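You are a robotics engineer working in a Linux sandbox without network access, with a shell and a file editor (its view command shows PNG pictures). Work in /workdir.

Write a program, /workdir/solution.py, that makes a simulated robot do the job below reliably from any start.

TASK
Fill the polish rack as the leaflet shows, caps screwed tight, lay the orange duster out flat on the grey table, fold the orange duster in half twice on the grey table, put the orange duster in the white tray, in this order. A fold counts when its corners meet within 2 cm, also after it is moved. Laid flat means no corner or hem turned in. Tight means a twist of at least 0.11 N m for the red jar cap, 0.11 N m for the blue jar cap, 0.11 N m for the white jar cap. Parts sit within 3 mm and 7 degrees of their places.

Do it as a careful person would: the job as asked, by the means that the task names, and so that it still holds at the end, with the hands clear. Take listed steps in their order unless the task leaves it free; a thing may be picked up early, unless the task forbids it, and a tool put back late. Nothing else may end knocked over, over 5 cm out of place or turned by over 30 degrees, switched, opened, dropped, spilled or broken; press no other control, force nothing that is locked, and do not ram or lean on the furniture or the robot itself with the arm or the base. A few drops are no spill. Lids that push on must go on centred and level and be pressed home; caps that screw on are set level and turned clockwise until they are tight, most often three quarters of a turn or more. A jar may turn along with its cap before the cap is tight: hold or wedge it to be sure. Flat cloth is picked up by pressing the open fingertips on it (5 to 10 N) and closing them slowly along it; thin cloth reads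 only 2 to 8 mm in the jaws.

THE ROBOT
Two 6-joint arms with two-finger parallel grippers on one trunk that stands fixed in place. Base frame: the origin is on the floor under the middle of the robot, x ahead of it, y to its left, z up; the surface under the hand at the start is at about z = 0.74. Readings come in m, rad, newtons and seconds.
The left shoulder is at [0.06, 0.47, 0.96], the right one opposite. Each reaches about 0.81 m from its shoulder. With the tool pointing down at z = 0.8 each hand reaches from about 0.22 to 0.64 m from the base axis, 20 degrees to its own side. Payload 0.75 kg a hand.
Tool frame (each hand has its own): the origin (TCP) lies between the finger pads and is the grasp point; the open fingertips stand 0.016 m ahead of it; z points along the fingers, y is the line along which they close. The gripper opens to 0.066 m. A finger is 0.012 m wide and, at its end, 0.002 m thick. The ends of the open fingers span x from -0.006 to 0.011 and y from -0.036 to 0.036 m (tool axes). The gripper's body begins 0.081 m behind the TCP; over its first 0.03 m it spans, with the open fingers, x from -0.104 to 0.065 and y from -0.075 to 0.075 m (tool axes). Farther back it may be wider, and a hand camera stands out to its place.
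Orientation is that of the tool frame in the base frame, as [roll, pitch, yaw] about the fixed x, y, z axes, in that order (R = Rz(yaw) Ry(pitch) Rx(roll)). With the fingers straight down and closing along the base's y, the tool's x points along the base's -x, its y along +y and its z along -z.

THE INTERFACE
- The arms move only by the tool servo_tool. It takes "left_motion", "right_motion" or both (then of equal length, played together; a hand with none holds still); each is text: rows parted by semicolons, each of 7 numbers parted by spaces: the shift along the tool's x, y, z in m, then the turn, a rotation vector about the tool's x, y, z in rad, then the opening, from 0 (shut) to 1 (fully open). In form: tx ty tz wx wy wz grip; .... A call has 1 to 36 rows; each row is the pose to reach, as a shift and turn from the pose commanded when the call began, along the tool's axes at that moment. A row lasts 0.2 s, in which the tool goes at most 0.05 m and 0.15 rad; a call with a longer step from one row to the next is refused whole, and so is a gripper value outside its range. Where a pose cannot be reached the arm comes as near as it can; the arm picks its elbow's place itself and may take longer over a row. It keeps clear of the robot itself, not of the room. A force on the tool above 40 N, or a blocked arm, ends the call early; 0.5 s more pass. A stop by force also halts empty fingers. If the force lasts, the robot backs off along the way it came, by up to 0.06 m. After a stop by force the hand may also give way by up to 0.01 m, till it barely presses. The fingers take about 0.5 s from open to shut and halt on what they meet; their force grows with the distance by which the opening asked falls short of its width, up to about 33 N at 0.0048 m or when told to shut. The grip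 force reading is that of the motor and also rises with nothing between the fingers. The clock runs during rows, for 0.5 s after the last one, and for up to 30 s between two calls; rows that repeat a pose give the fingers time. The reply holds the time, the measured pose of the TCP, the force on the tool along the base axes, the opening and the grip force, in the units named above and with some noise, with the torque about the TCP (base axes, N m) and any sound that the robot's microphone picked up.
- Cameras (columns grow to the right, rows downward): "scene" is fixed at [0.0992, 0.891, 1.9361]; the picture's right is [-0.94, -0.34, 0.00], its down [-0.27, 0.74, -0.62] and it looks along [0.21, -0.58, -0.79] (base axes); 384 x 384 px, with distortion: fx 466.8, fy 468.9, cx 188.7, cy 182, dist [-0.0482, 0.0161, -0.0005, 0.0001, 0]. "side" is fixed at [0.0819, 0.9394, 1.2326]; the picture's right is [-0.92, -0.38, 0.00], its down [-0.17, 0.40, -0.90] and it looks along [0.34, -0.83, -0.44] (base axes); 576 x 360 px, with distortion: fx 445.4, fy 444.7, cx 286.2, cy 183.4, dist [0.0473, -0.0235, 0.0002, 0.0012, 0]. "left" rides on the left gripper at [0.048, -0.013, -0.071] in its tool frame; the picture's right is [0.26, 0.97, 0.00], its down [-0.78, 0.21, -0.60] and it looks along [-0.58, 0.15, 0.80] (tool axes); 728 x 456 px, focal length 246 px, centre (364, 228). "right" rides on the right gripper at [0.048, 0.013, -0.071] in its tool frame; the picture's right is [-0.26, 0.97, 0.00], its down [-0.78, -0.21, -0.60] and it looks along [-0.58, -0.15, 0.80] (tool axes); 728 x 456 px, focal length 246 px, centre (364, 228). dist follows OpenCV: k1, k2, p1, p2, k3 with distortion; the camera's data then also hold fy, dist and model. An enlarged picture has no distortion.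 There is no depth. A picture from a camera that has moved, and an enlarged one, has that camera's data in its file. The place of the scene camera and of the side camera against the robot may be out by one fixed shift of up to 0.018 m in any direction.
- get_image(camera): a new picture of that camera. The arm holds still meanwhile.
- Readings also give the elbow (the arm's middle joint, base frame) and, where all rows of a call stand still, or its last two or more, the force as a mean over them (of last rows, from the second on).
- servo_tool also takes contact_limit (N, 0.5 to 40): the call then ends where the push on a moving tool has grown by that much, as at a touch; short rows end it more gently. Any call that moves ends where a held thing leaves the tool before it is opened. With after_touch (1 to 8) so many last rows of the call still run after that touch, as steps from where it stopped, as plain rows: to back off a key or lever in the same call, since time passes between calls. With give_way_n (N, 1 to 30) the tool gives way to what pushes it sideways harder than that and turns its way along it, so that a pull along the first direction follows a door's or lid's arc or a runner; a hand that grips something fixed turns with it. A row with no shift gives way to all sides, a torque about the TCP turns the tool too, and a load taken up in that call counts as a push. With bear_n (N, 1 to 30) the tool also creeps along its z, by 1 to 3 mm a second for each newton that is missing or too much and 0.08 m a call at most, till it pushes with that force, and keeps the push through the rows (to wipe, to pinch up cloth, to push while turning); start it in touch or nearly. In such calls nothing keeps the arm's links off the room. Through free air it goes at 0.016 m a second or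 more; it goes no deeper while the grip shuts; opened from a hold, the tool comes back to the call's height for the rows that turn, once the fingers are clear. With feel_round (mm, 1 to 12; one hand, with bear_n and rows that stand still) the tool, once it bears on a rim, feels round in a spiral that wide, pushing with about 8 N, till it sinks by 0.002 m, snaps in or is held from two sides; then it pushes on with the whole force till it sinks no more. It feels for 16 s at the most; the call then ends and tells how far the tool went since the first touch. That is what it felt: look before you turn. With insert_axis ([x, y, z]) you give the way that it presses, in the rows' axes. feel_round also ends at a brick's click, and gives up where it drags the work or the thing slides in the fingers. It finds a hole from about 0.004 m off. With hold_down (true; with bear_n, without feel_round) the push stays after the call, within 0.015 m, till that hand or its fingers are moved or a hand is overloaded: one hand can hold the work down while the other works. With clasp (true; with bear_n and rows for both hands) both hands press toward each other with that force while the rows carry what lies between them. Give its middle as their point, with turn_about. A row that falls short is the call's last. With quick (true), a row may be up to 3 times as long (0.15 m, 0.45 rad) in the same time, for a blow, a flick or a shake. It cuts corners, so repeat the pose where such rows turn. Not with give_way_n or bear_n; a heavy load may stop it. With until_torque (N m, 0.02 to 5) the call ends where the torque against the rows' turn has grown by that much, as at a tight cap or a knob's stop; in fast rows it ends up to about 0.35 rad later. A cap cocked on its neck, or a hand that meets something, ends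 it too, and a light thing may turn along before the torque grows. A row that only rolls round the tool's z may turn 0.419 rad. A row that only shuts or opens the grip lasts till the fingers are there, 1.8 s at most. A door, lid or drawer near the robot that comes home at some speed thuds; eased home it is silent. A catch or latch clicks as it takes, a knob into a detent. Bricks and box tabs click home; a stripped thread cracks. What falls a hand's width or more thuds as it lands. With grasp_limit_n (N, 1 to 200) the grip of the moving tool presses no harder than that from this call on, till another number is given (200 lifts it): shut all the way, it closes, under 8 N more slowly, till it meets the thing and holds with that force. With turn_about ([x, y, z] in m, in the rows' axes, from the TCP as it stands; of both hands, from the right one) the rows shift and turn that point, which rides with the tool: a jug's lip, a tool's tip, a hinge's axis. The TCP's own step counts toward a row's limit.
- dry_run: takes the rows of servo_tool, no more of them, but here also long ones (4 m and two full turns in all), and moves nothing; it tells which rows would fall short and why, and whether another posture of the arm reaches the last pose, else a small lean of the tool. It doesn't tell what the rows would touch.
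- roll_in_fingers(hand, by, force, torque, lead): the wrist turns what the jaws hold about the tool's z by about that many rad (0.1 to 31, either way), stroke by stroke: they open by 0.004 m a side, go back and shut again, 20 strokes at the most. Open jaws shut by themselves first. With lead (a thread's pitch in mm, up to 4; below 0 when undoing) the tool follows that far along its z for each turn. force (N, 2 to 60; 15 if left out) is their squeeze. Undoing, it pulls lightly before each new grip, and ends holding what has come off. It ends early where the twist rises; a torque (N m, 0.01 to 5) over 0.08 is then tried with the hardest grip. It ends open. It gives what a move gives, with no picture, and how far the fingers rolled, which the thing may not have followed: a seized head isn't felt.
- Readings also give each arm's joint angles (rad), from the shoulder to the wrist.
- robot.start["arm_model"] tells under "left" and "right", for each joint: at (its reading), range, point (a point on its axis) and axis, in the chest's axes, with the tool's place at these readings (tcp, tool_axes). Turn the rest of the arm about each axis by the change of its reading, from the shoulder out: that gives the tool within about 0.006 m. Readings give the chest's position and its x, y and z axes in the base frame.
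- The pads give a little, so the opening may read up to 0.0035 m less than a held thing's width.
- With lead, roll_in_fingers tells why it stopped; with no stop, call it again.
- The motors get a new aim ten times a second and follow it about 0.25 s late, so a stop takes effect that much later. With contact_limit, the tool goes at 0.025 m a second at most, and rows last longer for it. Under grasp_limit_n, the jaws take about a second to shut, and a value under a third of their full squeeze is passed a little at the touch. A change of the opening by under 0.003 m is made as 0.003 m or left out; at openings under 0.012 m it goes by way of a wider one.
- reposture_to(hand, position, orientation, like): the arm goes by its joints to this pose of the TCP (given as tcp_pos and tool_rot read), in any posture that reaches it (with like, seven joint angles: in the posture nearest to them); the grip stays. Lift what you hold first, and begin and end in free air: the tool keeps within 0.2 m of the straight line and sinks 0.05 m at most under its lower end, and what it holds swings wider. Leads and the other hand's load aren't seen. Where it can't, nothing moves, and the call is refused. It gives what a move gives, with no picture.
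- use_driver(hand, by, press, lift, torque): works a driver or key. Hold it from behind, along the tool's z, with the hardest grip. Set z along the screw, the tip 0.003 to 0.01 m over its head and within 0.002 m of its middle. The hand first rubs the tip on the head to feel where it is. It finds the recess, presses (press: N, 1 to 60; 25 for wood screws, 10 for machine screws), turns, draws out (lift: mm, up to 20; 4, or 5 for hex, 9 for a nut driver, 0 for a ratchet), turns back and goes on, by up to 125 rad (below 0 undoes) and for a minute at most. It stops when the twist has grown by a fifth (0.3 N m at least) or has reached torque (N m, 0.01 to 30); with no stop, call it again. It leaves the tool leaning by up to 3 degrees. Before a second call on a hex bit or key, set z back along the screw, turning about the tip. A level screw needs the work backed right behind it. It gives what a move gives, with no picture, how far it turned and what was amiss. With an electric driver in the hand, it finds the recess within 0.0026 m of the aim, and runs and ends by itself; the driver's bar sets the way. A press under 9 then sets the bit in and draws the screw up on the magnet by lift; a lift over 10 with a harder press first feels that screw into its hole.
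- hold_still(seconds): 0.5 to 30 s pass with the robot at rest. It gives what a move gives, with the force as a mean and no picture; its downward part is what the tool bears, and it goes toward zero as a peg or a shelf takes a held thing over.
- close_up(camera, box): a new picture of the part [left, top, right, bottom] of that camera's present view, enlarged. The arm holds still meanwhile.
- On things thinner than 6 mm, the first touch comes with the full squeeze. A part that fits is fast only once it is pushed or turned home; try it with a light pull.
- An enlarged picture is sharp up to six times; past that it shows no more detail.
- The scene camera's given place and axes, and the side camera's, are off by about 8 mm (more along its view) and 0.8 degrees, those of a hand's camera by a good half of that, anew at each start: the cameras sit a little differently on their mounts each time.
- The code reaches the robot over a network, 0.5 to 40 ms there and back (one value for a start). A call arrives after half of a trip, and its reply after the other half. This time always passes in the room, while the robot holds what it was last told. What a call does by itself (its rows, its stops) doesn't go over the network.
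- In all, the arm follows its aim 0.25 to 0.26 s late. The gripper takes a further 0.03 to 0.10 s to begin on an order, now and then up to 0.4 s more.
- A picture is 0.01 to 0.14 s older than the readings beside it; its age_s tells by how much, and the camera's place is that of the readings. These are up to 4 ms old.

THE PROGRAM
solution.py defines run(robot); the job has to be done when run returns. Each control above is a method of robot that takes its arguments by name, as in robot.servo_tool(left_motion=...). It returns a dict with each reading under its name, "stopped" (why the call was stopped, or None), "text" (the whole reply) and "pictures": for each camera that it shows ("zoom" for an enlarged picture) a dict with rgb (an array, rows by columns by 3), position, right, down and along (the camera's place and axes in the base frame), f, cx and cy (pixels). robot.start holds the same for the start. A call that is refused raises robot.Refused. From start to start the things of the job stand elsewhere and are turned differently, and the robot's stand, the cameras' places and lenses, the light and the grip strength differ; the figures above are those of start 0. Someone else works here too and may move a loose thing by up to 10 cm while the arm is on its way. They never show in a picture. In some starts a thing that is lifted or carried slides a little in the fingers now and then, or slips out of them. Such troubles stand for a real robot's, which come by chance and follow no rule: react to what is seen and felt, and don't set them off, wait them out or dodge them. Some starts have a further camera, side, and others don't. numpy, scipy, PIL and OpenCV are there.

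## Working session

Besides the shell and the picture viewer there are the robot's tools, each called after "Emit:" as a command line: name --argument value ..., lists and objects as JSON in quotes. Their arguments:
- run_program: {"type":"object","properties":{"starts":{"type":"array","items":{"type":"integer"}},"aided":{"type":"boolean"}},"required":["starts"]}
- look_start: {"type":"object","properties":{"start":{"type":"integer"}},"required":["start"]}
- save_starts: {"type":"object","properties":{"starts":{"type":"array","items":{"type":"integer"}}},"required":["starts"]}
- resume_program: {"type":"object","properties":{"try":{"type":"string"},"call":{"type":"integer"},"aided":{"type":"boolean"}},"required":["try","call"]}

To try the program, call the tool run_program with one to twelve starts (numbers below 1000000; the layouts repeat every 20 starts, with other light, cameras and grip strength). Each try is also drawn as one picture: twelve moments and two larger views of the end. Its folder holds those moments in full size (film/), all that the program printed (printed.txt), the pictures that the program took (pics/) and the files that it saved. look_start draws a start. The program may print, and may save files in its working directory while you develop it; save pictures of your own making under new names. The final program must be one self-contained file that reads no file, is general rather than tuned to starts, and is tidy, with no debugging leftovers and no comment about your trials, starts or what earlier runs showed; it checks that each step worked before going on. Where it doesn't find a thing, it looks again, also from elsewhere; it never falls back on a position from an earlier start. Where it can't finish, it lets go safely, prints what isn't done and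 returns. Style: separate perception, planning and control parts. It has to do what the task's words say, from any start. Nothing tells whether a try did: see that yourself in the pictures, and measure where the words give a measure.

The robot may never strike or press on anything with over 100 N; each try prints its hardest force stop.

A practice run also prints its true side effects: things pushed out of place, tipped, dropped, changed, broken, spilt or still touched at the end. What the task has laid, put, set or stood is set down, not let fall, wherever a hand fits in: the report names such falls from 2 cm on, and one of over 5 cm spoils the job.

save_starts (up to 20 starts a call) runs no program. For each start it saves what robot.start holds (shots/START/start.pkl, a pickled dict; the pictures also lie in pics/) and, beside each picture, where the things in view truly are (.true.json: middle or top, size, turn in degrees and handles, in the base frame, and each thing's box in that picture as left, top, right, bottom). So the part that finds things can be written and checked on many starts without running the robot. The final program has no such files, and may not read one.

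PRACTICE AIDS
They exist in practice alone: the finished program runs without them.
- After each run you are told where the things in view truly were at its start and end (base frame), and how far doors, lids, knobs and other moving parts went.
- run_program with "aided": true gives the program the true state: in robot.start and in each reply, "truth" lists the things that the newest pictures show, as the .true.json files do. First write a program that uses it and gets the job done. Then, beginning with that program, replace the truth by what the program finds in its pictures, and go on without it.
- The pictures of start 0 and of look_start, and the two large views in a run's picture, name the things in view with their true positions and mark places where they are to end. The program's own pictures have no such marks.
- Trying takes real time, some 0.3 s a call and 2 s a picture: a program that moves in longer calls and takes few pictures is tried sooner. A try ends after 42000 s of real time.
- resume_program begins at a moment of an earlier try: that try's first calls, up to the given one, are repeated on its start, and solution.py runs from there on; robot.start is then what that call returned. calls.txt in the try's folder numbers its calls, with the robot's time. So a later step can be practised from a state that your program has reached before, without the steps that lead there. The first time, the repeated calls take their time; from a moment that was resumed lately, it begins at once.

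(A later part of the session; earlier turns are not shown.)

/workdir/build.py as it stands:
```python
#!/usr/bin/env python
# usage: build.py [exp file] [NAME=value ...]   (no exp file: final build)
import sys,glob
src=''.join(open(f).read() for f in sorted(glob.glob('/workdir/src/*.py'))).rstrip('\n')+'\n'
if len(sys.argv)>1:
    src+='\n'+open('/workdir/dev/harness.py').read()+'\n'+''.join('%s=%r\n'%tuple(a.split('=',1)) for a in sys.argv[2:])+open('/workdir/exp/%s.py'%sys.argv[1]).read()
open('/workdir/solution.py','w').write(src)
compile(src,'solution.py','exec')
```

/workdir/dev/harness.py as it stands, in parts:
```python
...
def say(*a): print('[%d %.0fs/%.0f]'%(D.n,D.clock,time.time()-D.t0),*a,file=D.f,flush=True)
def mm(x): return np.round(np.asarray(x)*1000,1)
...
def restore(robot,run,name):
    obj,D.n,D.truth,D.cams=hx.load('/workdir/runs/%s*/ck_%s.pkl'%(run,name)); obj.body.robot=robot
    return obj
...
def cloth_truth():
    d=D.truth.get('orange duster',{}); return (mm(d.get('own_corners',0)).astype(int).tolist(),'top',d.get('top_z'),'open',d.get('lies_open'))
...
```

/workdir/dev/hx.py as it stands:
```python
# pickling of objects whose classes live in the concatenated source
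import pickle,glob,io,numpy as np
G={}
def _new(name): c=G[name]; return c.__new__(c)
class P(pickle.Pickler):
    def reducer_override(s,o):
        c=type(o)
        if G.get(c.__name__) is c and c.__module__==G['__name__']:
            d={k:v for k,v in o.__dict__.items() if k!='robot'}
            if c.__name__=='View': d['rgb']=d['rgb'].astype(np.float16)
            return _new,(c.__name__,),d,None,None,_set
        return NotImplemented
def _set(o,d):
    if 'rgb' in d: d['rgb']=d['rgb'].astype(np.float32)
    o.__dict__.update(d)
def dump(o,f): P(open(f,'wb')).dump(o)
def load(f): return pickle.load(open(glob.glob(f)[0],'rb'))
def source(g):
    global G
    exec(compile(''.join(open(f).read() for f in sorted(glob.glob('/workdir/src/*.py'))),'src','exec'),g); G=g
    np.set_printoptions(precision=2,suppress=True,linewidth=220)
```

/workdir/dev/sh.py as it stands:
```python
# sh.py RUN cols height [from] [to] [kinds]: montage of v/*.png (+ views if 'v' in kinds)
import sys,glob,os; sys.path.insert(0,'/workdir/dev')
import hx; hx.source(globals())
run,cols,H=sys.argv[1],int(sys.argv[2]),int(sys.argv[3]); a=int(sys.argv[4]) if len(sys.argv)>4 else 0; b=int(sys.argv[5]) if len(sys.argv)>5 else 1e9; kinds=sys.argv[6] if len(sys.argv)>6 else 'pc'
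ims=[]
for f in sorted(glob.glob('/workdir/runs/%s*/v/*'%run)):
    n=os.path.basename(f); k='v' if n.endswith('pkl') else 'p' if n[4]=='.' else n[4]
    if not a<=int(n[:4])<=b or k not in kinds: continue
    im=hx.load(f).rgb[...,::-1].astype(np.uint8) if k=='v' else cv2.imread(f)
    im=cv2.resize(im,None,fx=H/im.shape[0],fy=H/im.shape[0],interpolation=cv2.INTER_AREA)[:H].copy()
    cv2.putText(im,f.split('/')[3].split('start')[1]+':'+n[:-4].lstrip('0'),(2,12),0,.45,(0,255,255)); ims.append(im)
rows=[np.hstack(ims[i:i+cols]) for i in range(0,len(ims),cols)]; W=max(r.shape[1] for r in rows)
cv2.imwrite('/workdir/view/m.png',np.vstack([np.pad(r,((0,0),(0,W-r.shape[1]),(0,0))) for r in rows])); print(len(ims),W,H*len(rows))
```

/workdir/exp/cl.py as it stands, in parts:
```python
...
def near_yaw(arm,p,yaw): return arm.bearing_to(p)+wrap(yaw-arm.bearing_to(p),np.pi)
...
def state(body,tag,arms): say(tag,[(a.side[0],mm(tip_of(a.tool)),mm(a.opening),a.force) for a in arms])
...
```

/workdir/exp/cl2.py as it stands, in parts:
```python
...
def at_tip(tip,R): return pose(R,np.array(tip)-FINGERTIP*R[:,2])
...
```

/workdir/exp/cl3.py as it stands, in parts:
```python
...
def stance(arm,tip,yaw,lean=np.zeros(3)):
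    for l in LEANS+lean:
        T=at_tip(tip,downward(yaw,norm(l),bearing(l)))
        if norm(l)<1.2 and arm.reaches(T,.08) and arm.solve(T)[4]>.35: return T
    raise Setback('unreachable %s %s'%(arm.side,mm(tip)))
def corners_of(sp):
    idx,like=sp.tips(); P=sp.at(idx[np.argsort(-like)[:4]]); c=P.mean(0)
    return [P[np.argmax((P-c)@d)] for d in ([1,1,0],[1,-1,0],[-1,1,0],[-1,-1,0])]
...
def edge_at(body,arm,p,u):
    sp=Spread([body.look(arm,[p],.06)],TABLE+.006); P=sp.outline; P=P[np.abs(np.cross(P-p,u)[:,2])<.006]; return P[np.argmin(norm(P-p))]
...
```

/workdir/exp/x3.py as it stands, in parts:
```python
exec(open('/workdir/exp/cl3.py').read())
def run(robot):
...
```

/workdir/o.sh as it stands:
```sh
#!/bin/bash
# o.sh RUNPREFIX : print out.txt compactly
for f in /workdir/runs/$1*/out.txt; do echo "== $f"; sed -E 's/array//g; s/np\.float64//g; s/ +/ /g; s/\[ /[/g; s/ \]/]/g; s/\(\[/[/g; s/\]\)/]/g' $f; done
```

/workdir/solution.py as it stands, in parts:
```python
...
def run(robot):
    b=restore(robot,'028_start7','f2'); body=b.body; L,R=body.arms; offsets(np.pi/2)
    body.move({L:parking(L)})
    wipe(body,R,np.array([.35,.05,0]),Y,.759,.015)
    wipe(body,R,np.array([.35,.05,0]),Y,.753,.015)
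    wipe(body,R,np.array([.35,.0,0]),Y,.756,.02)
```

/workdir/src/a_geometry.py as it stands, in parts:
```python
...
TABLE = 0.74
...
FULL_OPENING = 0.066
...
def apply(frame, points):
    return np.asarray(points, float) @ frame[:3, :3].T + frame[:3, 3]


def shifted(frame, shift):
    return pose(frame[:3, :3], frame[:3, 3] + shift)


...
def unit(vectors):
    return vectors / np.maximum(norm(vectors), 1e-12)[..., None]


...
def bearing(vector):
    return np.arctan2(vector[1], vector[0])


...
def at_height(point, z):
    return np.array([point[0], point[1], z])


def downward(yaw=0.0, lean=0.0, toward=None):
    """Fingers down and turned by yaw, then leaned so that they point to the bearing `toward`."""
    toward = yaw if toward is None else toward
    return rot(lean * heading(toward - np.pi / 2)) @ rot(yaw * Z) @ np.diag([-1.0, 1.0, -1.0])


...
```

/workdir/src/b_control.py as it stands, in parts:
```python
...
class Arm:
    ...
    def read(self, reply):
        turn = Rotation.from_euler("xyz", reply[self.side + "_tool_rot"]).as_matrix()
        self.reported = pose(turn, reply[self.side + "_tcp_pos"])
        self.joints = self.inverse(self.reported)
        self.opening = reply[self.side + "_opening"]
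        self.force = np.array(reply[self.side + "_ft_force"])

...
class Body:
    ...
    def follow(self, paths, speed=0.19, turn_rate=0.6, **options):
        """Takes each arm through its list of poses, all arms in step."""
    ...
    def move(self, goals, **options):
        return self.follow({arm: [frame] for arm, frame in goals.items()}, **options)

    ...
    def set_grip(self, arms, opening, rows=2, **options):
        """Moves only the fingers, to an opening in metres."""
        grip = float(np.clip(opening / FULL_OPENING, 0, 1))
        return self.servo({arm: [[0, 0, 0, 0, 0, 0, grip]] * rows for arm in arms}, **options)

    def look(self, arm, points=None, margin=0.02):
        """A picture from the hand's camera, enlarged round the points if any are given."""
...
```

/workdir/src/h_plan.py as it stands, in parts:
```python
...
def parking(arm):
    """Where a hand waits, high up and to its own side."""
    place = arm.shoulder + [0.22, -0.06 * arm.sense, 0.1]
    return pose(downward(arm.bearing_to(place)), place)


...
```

```bash
cd /workdir && ./o.sh '029' | cut -c1-300 && python dev/sh.py '029' 4 260 108 200 v
```

```text
== /workdir/runs/029_start7/out.txt
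[130 0s/97] OFFSETS along [0. -8. 11. 9.] across [0. 6. 12. 5.] z [0. 22. 11. 1.] spread 19.9
[134 255s/104] down [('r', [350.7, 51.2, 759.8], (0.0), [0.9, 1.1, 2.9])]
[135 256s/109] wiped [('r', [350.5, 65.3, 758.8], (0.0), [-9.1, -17.6, 1.5])]
[138 258s/112] OFFSETS along [0. -8. 9. 9.] across [0. 6. 14. 6.] z [0. 21. 11. 1.] spread 18.8
[138 258s/112] [[326, 125, 743], [332, 117, 764], [340, 134, 754], [332, 134, 744]], 'top', 0.779, 'open', 0.28)
[141 262s/116] down [('r', [349.6, 49.9, 754.4], (0.0), [0.9, -0.7, 4.2])]
[142 263s/121] wiped [('r', [350.4, 64.9, 754.2], (0.0), [-9.4, -17.4, 3.4])]
[145 265s/125] OFFSETS along [0. -8. 9. 8.] across [0. 4. 14. 7.] z [0. 22. 11. 1.] spread 19.7
[145 265s/125] [[331, 140, 743], [335, 132, 765], [345, 149, 754], [338, 148, 744]], 'top', 0.779, 'open', 0.28)
[148 268s/128] down [('r', [349.4, -0.5, 754.3], (0.0), [-6.1, -9.7, 3.])]
[149 270s/132] wiped [('r', [349.9, 20.3, 756.2], (0.0), [-8.5, -14.8, 0.7])]
[152 271s/136] OFFSETS along [0. -8. 8. 8.] across [0. 3. 15. 7.] z [0. 22. 11. 1.] spread 20.0
[152 271s/136] [[340, 152, 743], [343, 144, 765], [355, 160, 754], [347, 160, 744]], 'top', 0.779, 'open', 0.28)
6 1660 520
```

View /workdir/view/m.png

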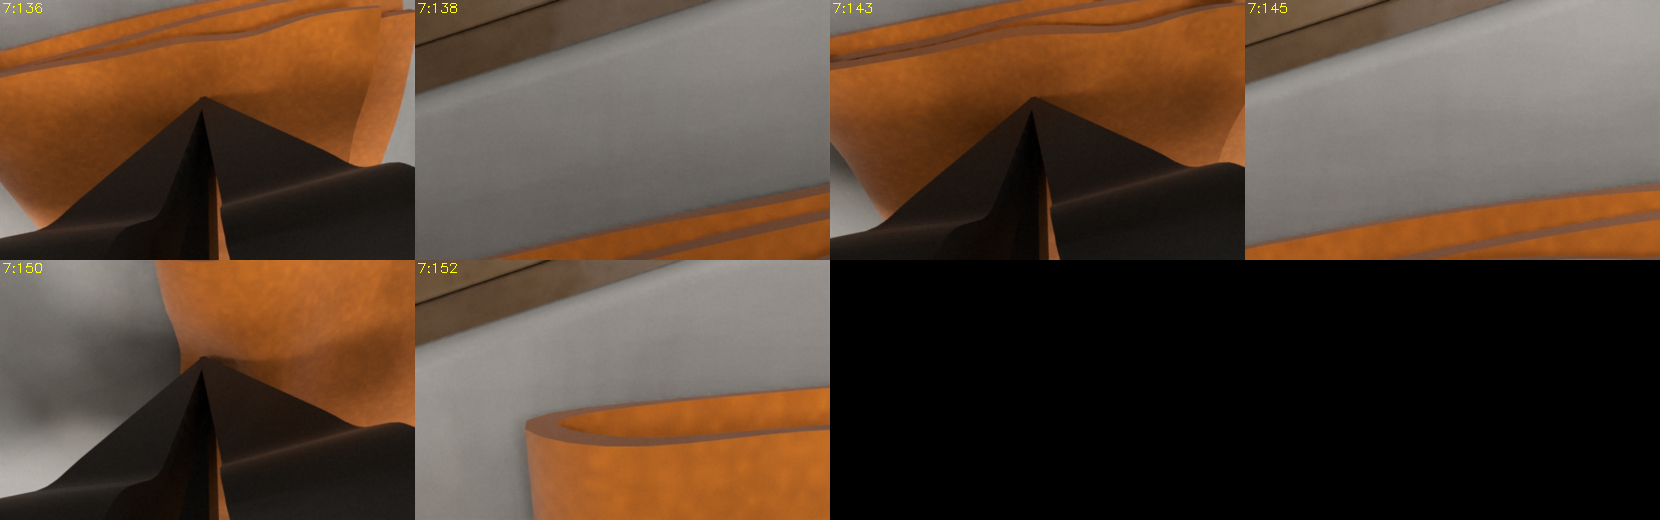

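```bash
cd /workdir
cat > exp/x6.py <<'EOF'
exec(open('/workdir/exp/cl3.py').read())
def film(body,arm,p,u,inner,gap,tilts,widths,press):
    """inner tip stays put at `inner` from the hem; outer tip slides on the table"""
    y0=near_yaw(arm,p,bearing(u)-np.pi/2); G=stance(arm,at_height(p,TABLE+.004),y0,tilts[0]*u)
    body.move({arm:shifted(G,.06*Z)},grip=1); q=edge_at(body,arm,p,u); say('hem',mm(q-p))
    def at(t,w,dz): return at_tip(at_height(q+(inner-w/2*np.cos(t))*u,TABLE+w/2*np.sin(t)+dz),downward(y0,t,bearing(u)))
    body.move({arm:at(tilts[0],widths[0],.02)},grip=widths[0]/FULL_OPENING)
    for t,w in zip(tilts,widths):
        body.move({arm:at(t,max(w,.008),-press)},grip=w/FULL_OPENING,speed=.04,rest=2,pressing=True); state(body,' step',[arm]); body.look(arm,apply(arm.tool,[0,0,.01]),.028)
    T=arm.tool; body.move({arm:shifted(T,.03*Z+.008*u)},speed=.08,rest=2); state(body,' lifted',[arm]); body.look(arm,apply(arm.tool,[0,0,.01]),.028)
    body.move({arm:shifted(T,.012*Z-.004*u)},speed=.08); body.set_grip([arm],.025,1)
    body.follow({arm:[shifted(arm.tool,-.02*u+.015*Z),shifted(arm.tool,-.02*u+.08*Z)]},speed=.12); body.look(arm); say(cloth_truth())
def run(robot):
    b=restore(robot,'028_start7','f1'); body=b.body; L,R=body.arms
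    fl,fr,nl,nr=corners_of(b.sp); u=unit(nl-nr); body.move({L:parking(L)})
    film(body,R,nr+.016*unit(fr-nr),u,.032,0,[.12,.18,.25,.35,.45],[.042,.032,.023,.014,0],.004)
    body.move({R:parking(R)})
    film(body,L,nl+.02*unit(fl-nl),-u,.026,0,[.2,.3,.45,.7,.75],[.036,.028,.021,.014,0],.003)
EOF
./build.py x6
```

```text
(no output)
```

Emit:
resume_program --try "028_start7" --call 108 --aided true

```text
start 7: the program crashed; ended at 251 s after 32 calls; force stops 0; side effects: duster is still touched; picture: runs/030_start7/film.png
truly, at the start (base frame, m): coarse compound jar middle [0.485, 0.348, 0.773], turned -90.0 degrees; fine compound jar middle [0.485, 0.286, 0.773], turned -90.0 degrees; finish compound jar middle [0.492, 0.459, 0.771], turned 99.0 degrees; rough sanding block middle [0.45, 0.193, 0.774], turned -90.0 degrees; smooth sanding block middle [0.45, 0.239, 0.774], turned -90.0 degrees; red jar cap middle [0.415, 0.286, 0.753], turned 90.0 degrees; blue jar cap middle [0.406, 0.444, 0.753], turned -120.0 degrees; white jar cap middle [0.43, 0.389, 0.753], turned -86.0 degrees; orange duster middle [0.408, -0.352, 0.764], its own corners [[0.422, -0.334, 0.747], [0.479, -0.415, 0.75], [0.459, -0.319, 0.789], [0.319, -0.239, 0.782]], 32% lying open; grey table top [0.648, -0.005, 0.74], turned -90.0 degrees; linen tray top [0.708, -0.382, 0.744], turned -71.0 degrees; blue dish middle [0.435, -0.36, 0.755], turned -92.0 degrees; hard rubber board middle [0.51, 0.305, 0.743], turned -90.0 degrees
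truly, at the end (base frame, m): coarse compound jar middle [0.485, 0.348, 0.773], turned -90.0 degrees; fine compound jar middle [0.485, 0.286, 0.773], turned -90.0 degrees; finish compound jar middle [0.492, 0.459, 0.771], turned 99.0 degrees; rough sanding block middle [0.45, 0.193, 0.774], turned -90.0 degrees; smooth sanding block middle [0.45, 0.239, 0.774], turned -90.0 degrees; red jar cap middle [0.415, 0.286, 0.753], turned 90.0 degrees; blue jar cap middle [0.406, 0.444, 0.753], turned -120.0 degrees; white jar cap middle [0.43, 0.389, 0.753], turned -86.0 degrees; orange duster middle [0.389, -0.039, 0.746], its own corners [[0.315, 0.082, 0.745], [0.336, -0.185, 0.743], [0.33, -0.168, 0.755], [0.323, 0.09, 0.745]], 51% lying open; grey table top [0.648, -0.005, 0.74], turned -90.0 degrees; linen tray top [0.708, -0.382, 0.744], turned -71.0 degrees; hard rubber board middle [0.51, 0.305, 0.743], turned -90.0 degrees; beech polish rack middle [0.58, 0.305, 0.759], turned -90.0 degrees; blue dish middle [0.435, -0.36, 0.755], turned -92.0 degrees
Traceback (most recent call last):
  File "solution.py", line 800, in run
    film(body,L,nl+.02*unit(fl-nl),-u,.026,0,[.2,.3,.45,.7,.75],[.036,.028,.021,.014,0],.003)
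    ~~~~^^^^^^^^^^^^^^^^^^^^^^^^^^^^^^^^^^^^^^^^^^^^^^^^^^^^^^^^^^^^^^^^^^^^^^^^^^^^^^^^^^^^^
  File "solution.py", line 791, in film
    body.move({arm:at(t,max(w,.008),-press)},grip=w/FULL_OPENING,speed=.04,rest=2,pressing=True); state(body,' step',[arm]); body.look(arm,apply(arm.tool,[0,0,.01]),.028)
    ~~~~~~~~~^^^^^^^^^^^^^^^^^^^^^^^^^^^^^^^^^^^^^^^^^^^^^^^^^^^^^^^^^^^^^^^^^^^^^^^^^^^^^^^^^^^
  File "solution.py", line 279, in move
    return self.follow({arm: [frame] for arm, frame in goals.items()}, **options)
           ~~~~~~~~~~~^^^^^^^^^^^^^^^^^^^^^^^^^^^^^^^^^^^^^^^^^^^^^^^^^^^^^^^^^^^
  File "solution.py", line 270, in follow
    raise Setback(f"the {arm.side} hand cannot reach {np.round(frames[-1][:3, 3], 3)}")
<run_path>.Setback: the left hand cannot reach [0.3 0.1 0.8]
```

```bash
cd /workdir && ./o.sh '030' | cut -c1-300 && python - <<'EOF'
import sys,glob; sys.path.insert(0,'dev')
import hx; hx.source(globals())
V=[hx.load(f) for f in sorted(glob.glob('runs/030*/v/*.pkl'))]
ims=[cv2.resize(np.clip((v.rgb[:,120:-120]/255)**.7*255,0,255).astype(np.uint8)[...,::-1],(300,280),interpolation=cv2.INTER_AREA) for v in V]
cv2.imwrite('view/m.png',np.vstack([np.hstack(ims[1:7]),np.hstack(ims[9:15])]))
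EOF
```

```text
== /workdir/runs/030_start7/out.txt
[111 226s/64] hem [-0.3 2.2 2.]
[113 228s/68] step [('r', [360.8, -148.6, 742.8], (41.5), [0.9, -0.3, 7.8])]
[115 230s/71] step [('r', [360.8, -140.1, 743.2], (31.3), [3.9, 5.5, 13.1])]
[117 231s/76] step [('r', [360.8, -138.9, 742.9], (22.3), [2. , 0.2, 10.4])]
[119 232s/79] step [('r', [360.9, -135.6, 742.6], (13.0), [1.9, -3.4, 14.8])]
[121 234s/83] step [('r', [360.2, -130.2, 743.2], (7.7), [1.6, 0.1, 10.2])]
[123 235s/86] lifted [('r', [356.1, -121.3, 767.5], (7.1), [0.6, -1.1, -5.])]
[128 238s/97] [[313, 87, 743], [336, -187, 743], [331, -169, 756], [321, 98, 745]], 'top', 0.757, 'open', 0.52)
[131 245s/101] hem [0.8 -17.9 2.]
[133 247s/105] step [('l', [347.6, 84.4, 742.], (35.7), [2.2, 1.8, 12.5])]
[135 248s/109] step [('l', [347.4, 82.6, 742.7], (27.0), [1.5, 0.6, 6.4])]
[137 250s/113] step [('l', [349.2, 76.2, 744.4], (20.5), [3.1, -2.3, 0.3])]
[139 251s/118] step [('l', [348. , 71.3, 744.2], (14.3), [-2.1, 3.1, 8.6])]Traceback (most recent call last):
  File "<stdin>", line 5, in <module>
    return _nx.concatenate(arrs, 0, dtype=dtype, casting=casting)
           ~~~~~~~~~~~~~~~^^^^^^^^^^^^^^^^^^^^^^^^^^^^^^^^^^^^^^^
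ValueError: all the input array dimensions except for the concatenation axis must match exactly, but along dimension 1, the array at index 0 has size 1800 and the array at index 1 has size 1200
```

View /workdir/view/m.png

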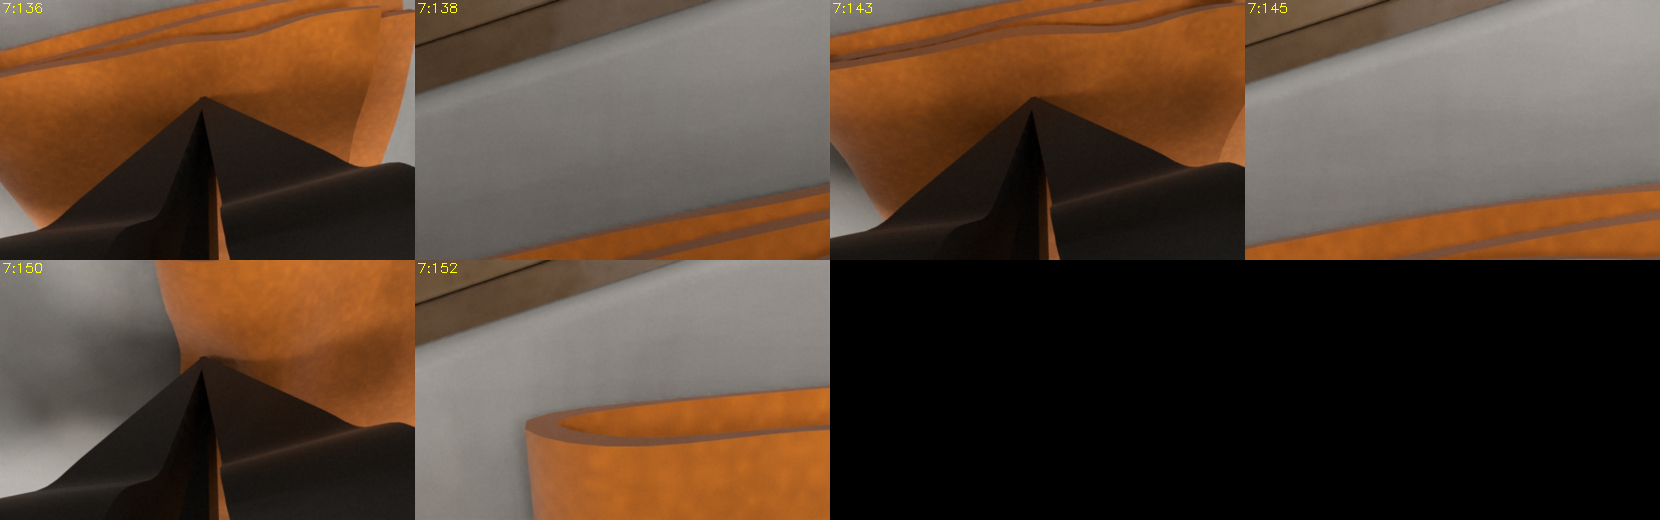

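```bash
cd /workdir && ls && wc -l src/*.py exp/*.py dev/*.py && ls runs
```

```text
build.py
dev
exp
o.sh
pics
runs
shots
solution.py
src
start0
view
  107 src/a_geometry.py
  198 src/b_control.py
  132 src/c_views.py
   97 src/d_rack.py
   63 src/g_cloth.py
   75 src/h_plan.py
   45 src/j_job.py
   92 exp/cl.py
   64 exp/cl2.py
  100 exp/cl3.py
   20 exp/e1.py
   11 exp/e2.py
   16 exp/e3.py
   22 exp/e4.py
   35 exp/e5.py
   16 exp/e6.py
   14 exp/e7.py
   11 exp/x1.py
   17 exp/x2.py
    8 exp/x3.py
   18 exp/x4.py
   29 exp/x5.py
   18 exp/x6.py
  127 dev/base.py
   43 dev/c1.py
   19 dev/c2.py
   41 dev/c3.py
   37 dev/c4.py
   11 dev/c5.py
   35 dev/c6.py
   18 dev/c7.py
    6 dev/ed.py
   65 dev/harness.py
   21 dev/hx.py
   16 dev/montage.py
   13 dev/sh.py
    7 dev/show.py
   20 dev/t1.py
    8 dev/t2.py
    6 dev/t3.py
    9 dev/t4.py
    6 dev/truth.py
 1716 total
002_start0
003_start12
004_start0
004_start2
004_start5
005_start7
006_start7
007_start10
007_start7
008_start10
008_start7
009_start10
010_start1
010_start2
010_start3
011_start2
011_start7
012_start10
012_start7
013_start7
014_start7
015_start7
016_start7
017_start7
018_start7
019_start7
020_start7
021_start7
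022_start7
023_start7
024_start7
025_start7
026_start7
027_start7
028_start7
029_start7
030_start7
```

```bash
cd /workdir && cat src/a_geometry.py src/b_control.py
```

```text
"""Fill the polish rack, then spread, fold and put away the duster.

The file has five parts: geometry, control, perception, planning and the job itself.
Lengths are in metres and angles in radians. Poses are 4 x 4 matrices in the base frame.
"""
import itertools
from dataclasses import dataclass

import cv2
import numpy as np
from scipy.optimize import least_squares
from scipy.spatial.transform import Rotation

# ======================================================================================
# Geometry
# ======================================================================================

X, Y, Z = np.eye(3)
TABLE = 0.74
MAT = TABLE + 0.006
FINGERTIP = 0.016
FULL_OPENING = 0.066


class Setback(Exception):
    """A step did not work out."""


def rot(vector):
    return cv2.Rodrigues(np.asarray(vector, float))[0]


def rotvec(matrix):
    return Rotation.from_matrix(matrix).as_rotvec()


def pose(rotation=np.eye(3), position=(0, 0, 0)):
    frame = np.eye(4)
    frame[:3, :3], frame[:3, 3] = rotation, position
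    return frame


def nudge(twist):
    """The pose given by three shifts and a rotation vector."""
    return pose(rot(twist[3:6]), twist[:3])


def inv(frame):
    return pose(frame[:3, :3].T, -frame[:3, :3].T @ frame[:3, 3])


def apply(frame, points):
    return np.asarray(points, float) @ frame[:3, :3].T + frame[:3, 3]


def shifted(frame, shift):
    return pose(frame[:3, :3], frame[:3, 3] + shift)


def norm(vectors):
    return np.linalg.norm(vectors, axis=-1)


def unit(vectors):
    return vectors / np.maximum(norm(vectors), 1e-12)[..., None]


def wrap(angle, period=2 * np.pi):
    return (angle + period / 2) % period - period / 2


def angle_between(a, b):
    return np.arccos(np.clip(unit(a) @ unit(b), -1, 1))


def bearing(vector):
    return np.arctan2(vector[1], vector[0])


def heading(angle):
    return np.array([np.cos(angle), np.sin(angle), 0.0])


def at_height(point, z):
    return np.array([point[0], point[1], z])


def downward(yaw=0.0, lean=0.0, toward=None):
    """Fingers down and turned by yaw, then leaned so that they point to the bearing `toward`."""
    toward = yaw if toward is None else toward
    return rot(lean * heading(toward - np.pi / 2)) @ rot(yaw * Z) @ np.diag([-1.0, 1.0, -1.0])


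def rectangle(x, y, length, width, z):
    return np.array([[x + a * length / 2, y + b * width / 2, z] for a, b in ((-1, -1), (1, -1), (1, 1), (-1, 1))])


def along_outline(corners, spacing):
    """Evenly spread points on a closed polygon, and the polygon's direction at each."""
    points, directions = [], []
    for a, b in zip(corners, np.roll(corners, -1, axis=0)):
        count = max(1, round(norm(b - a) / spacing))
        points += [a + (b - a) * (k + 0.5) / count for k in range(count)]
        directions += [unit(b - a)] * count
    return np.array(points), np.array(directions)


# ======================================================================================
# Control
# ======================================================================================

JOINTS = [0, 1, 3, 4, 5, 6]
FRICTION = np.array([2.0, 12.0, 7.0, 0.5, 3.5, 2.0]) / 1000
ROW_SECONDS = 0.2
MOST_ROWS = 31


class Arm:
    """One arm's kinematics, its calibration and its latest readings."""

    def __init__(self, side, start):
        model = start["arm_model"][side]
        points = np.array(model["point"])[JOINTS] + start["chest position"]
        self.side = side
        self.sense = np.sign(model["axis"][0][2])
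        self.shoulder = points[1]
        self.upper = norm(points[2] - points[1])
        self.fore = norm(points[4] - points[2])
        self.hand = norm(np.add(model["tcp"], start["chest position"]) - points[4])
        self.crook = angle_between(points[2] - points[1], Z) * np.sign(points[2][0] - points[1][0]) - model["at"][1]
        self.low, self.high = np.array(model["range"])[JOINTS].T + [[0.04], [-0.04]]
        self.low[2], self.low[4] = self.crook + 0.3, 0.15
        self.errors = np.zeros(15)
        self.lag = np.zeros(6)
        self.read(start)
        self.grip = min(1.0, self.opening / FULL_OPENING)
        self.mount = inv(self.reported) @ camera_pose(start["pictures"][side])

    def read(self, reply):
        turn = Rotation.from_euler("xyz", reply[self.side + "_tool_rot"]).as_matrix()
        self.reported = pose(turn, reply[self.side + "_tcp_pos"])
        self.joints = self.inverse(self.reported)
        self.opening = reply[self.side + "_opening"]
        self.force = np.array(reply[self.side + "_ft_force"])

    def forward(self, q):
        waist = rot(self.sense * q[0] * Z)
        elbow = self.shoulder + waist @ rot((q[1] + self.crook) * Y) @ Z * self.upper
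        forearm = waist @ rot((q[1] + q[2]) * Y)
        tool = forearm @ rot(self.sense * q[3] * Z) @ rot(q[4] * Y) @ rot(self.sense * q[5] * Z)
        return pose(tool, elbow + forearm[:, 2] * self.fore + tool[:, 2] * self.hand)

    def inverse(self, frame):
        wrist = frame[:3, 3] - self.hand * frame[:3, 2] - self.shoulder
        cosine = (wrist @ wrist - self.upper ** 2 - self.fore ** 2) / (2 * self.upper * self.fore)
        bend = np.arccos(np.clip(cosine, -1, 1))
        rise = angle_between(wrist, Z) - np.arctan2(self.fore * np.sin(bend), self.upper + self.fore * np.cos(bend))
        rest = (rot(bearing(wrist) * Z) @ rot((rise + bend) * Y)).T @ frame[:3, :3]
        return np.array([self.sense * bearing(wrist), rise - self.crook, bend + self.crook,
                         self.sense * bearing(rest[:, 2]), angle_between(rest[:, 2], Z),
                         self.sense * np.arctan2(rest[2, 1], -rest[2, 0])])

    def true_tool(self, joints, errors):
        """The errors are six joint offsets, a shift of the whole arm and a twist of the camera's mount."""
        return shifted(self.forward(joints + errors[:6]), errors[6:9])

    def true_mount(self, errors):
        return nudge(errors[9:]) @ self.mount

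    @property
    def tool(self):
        return self.true_tool(self.joints, self.errors)

    def solve(self, frame):
        """The joint readings at which the tool truly has this pose."""
        return self.inverse(shifted(frame, -self.errors[6:9])) - self.errors[:6]

    def reaches(self, frame, margin=0.05):
        joints = self.solve(frame)
        return bool(np.all(joints > self.low + margin) and np.all(joints < self.high - margin)
                    and abs(joints[3]) < 1.7)

    def bearing_to(self, point):
        return bearing(np.asarray(point)[:2] - self.shoulder[:2])

    def route(self, frames, count):
        """Joint readings for `count` even steps along straight lines through the frames."""
        frames = [self.tool, *frames]
        rolls = [self.solve(frame)[5] for frame in frames]
        route = []
        for progress in np.linspace(0, len(frames) - 1, count + 1)[1:]:
            k = min(int(progress), len(frames) - 2)
            a, b, share = frames[k], frames[k + 1], progress - k
            swing = np.cross(a[:3, 2], b[:3, 2])
            turn = rot(unit(swing) * angle_between(a[:3, 2], b[:3, 2]) * share) @ a[:3, :3]
            joints = self.solve(pose(turn, a[:3, 3] + share * (b[:3, 3] - a[:3, 3])))
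            joints[5] = rolls[k] + share * (rolls[k + 1] - rolls[k])
            route.append(np.clip(joints, self.low, self.high))
        return np.array(route)

    def lead(self, route):
        """How far each command has to run ahead of the route to overcome the joints' friction."""
        lag, leads = self.lag, []
        for step in np.diff(np.vstack([self.joints, route]), axis=0):
            lag = np.clip(lag + step * FRICTION / 0.0008, -FRICTION, FRICTION)
            leads.append(lag)
        return np.array(leads)


class Body:
    """Both arms: turns poses into the robot's calls and keeps the readings up to date."""

    def __init__(self, robot):
        self.robot = robot
        self.left, self.right = self.arms = [Arm(side, robot.start) for side in ("left", "right")]

    def call(self, control, **arguments):
        try:
            reply = getattr(self.robot, control)(**arguments)
        except self.robot.Refused as refusal:
            raise Setback(f"{control} was refused: {refusal}") from refusal
        if "left_tcp_pos" in reply:
            for arm in self.arms:
                arm.read(reply)
        return reply

    def servo(self, rows, **options):
        """Plays rows of seven numbers, given for each arm; steps that are too long are halved."""
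        tables = np.array([[[0, 0, 0, 0, 0, 0, arm.grip], *table] for arm, table in rows.items()])
        while True:
            steps = np.diff(tables, axis=1)
            long = np.flatnonzero(np.any((norm(steps[..., :3]) > 0.049) | (norm(steps[..., 3:6]) > 0.147), axis=0))
            if not len(long):
                break
            tables = np.insert(tables, long + 1, tables[:, long] + steps[:, long] / 2, axis=1)
        motions = {arm.side + "_motion": "; ".join(" ".join(f"{value:.5f}" for value in row) for row in table[1:])
                   for arm, table in zip(rows, tables)}
        reply = self.call("servo_tool", **motions, **options)
        for arm, table in zip(rows, tables):
            arm.grip = table[-1, 6]
        return reply

    def play(self, routes, grip=None, rest=0, pressing=False, **options):
        """Follows joint routes; returns why the robot stopped early, if it did."""
        for first in range(0, len(next(iter(routes.values()))), MOST_ROWS - rest):
            rows, before, leads, aims = {}, {}, {}, {}
            for arm, route in routes.items():
                part = route[first:first + MOST_ROWS - rest]
                lead = arm.lead(part)
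                origin = inv(arm.forward(arm.joints + arm.lag))
                steps = [origin @ arm.forward(joints) for joints in part + lead]
                steps += steps[-1:] * rest
                rows[arm] = [[*step[:3, 3], *rotvec(step[:3, :3]), arm.grip if grip is None else grip] for step in steps]
                before[arm], leads[arm], aims[arm] = arm.joints, lead[-1], part[-1] + lead[-1]
            stopped = self.servo(rows, **options)["stopped"]
            for arm in routes:
                stuck = np.clip(aims[arm] - arm.joints, -FRICTION, FRICTION)
                arm.lag = np.where(np.abs(arm.joints - before[arm]) > 0.003, leads[arm], stuck)
                if pressing and not stopped:
                    arm.lag = aims[arm] - arm.joints
            if stopped:
                return stopped
        return None

    def follow(self, paths, speed=0.19, turn_rate=0.6, **options):
        """Takes each arm through its list of poses, all arms in step."""
        count = 1
        for arm, frames in paths.items():
            if not all(arm.reaches(frame, margin=-0.02) for frame in frames):
                raise Setback(f"the {arm.side} hand cannot reach {np.round(frames[-1][:3, 3], 3)}")
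            tools = [arm.forward(joints) for joints in [arm.joints, *arm.route(frames, 6 * len(frames))]]
            for a, b in zip(tools, tools[1:]):
                seconds = max(norm(b[:3, 3] - a[:3, 3]) / speed, norm(rotvec(a[:3, :3].T @ b[:3, :3])) / turn_rate)
                count = max(count, int(np.ceil(6 * seconds / ROW_SECONDS)))
        count *= len(frames)
        return self.play({arm: arm.route(frames, count) for arm, frames in paths.items()}, **options)

    def move(self, goals, **options):
        return self.follow({arm: [frame] for arm, frame in goals.items()}, **options)

    def settle(self, goals, within=0.001, tries=4):
        """Corrects what a move has left of an error."""
        for _ in range(tries):
            misses = {arm: inv(goal) @ arm.tool for arm, goal in goals.items()}
            astray = {arm: goals[arm] for arm, miss in misses.items()
                      if norm(miss[:3, 3]) > within or norm(rotvec(miss[:3, :3])) > 12 * within}
            if not astray:
                return
            self.move(astray, speed=0.08, rest=1)

    def set_grip(self, arms, opening, rows=2, **options):
        """Moves only the fingers, to an opening in metres."""
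        grip = float(np.clip(opening / FULL_OPENING, 0, 1))
        return self.servo({arm: [[0, 0, 0, 0, 0, 0, grip]] * rows for arm in arms}, **options)

    def look(self, arm, points=None, margin=0.02):
        """A picture from the hand's camera, enlarged round the points if any are given."""
        if points is None:
            picture = self.call("get_image", camera=arm.side)["pictures"][arm.side]
        else:
            box = zoom_box(arm.tool @ arm.true_mount(arm.errors), points, margin)
            picture = self.call("close_up", camera=arm.side, box=box)["pictures"]["zoom"]
        return View(picture, arm)
```

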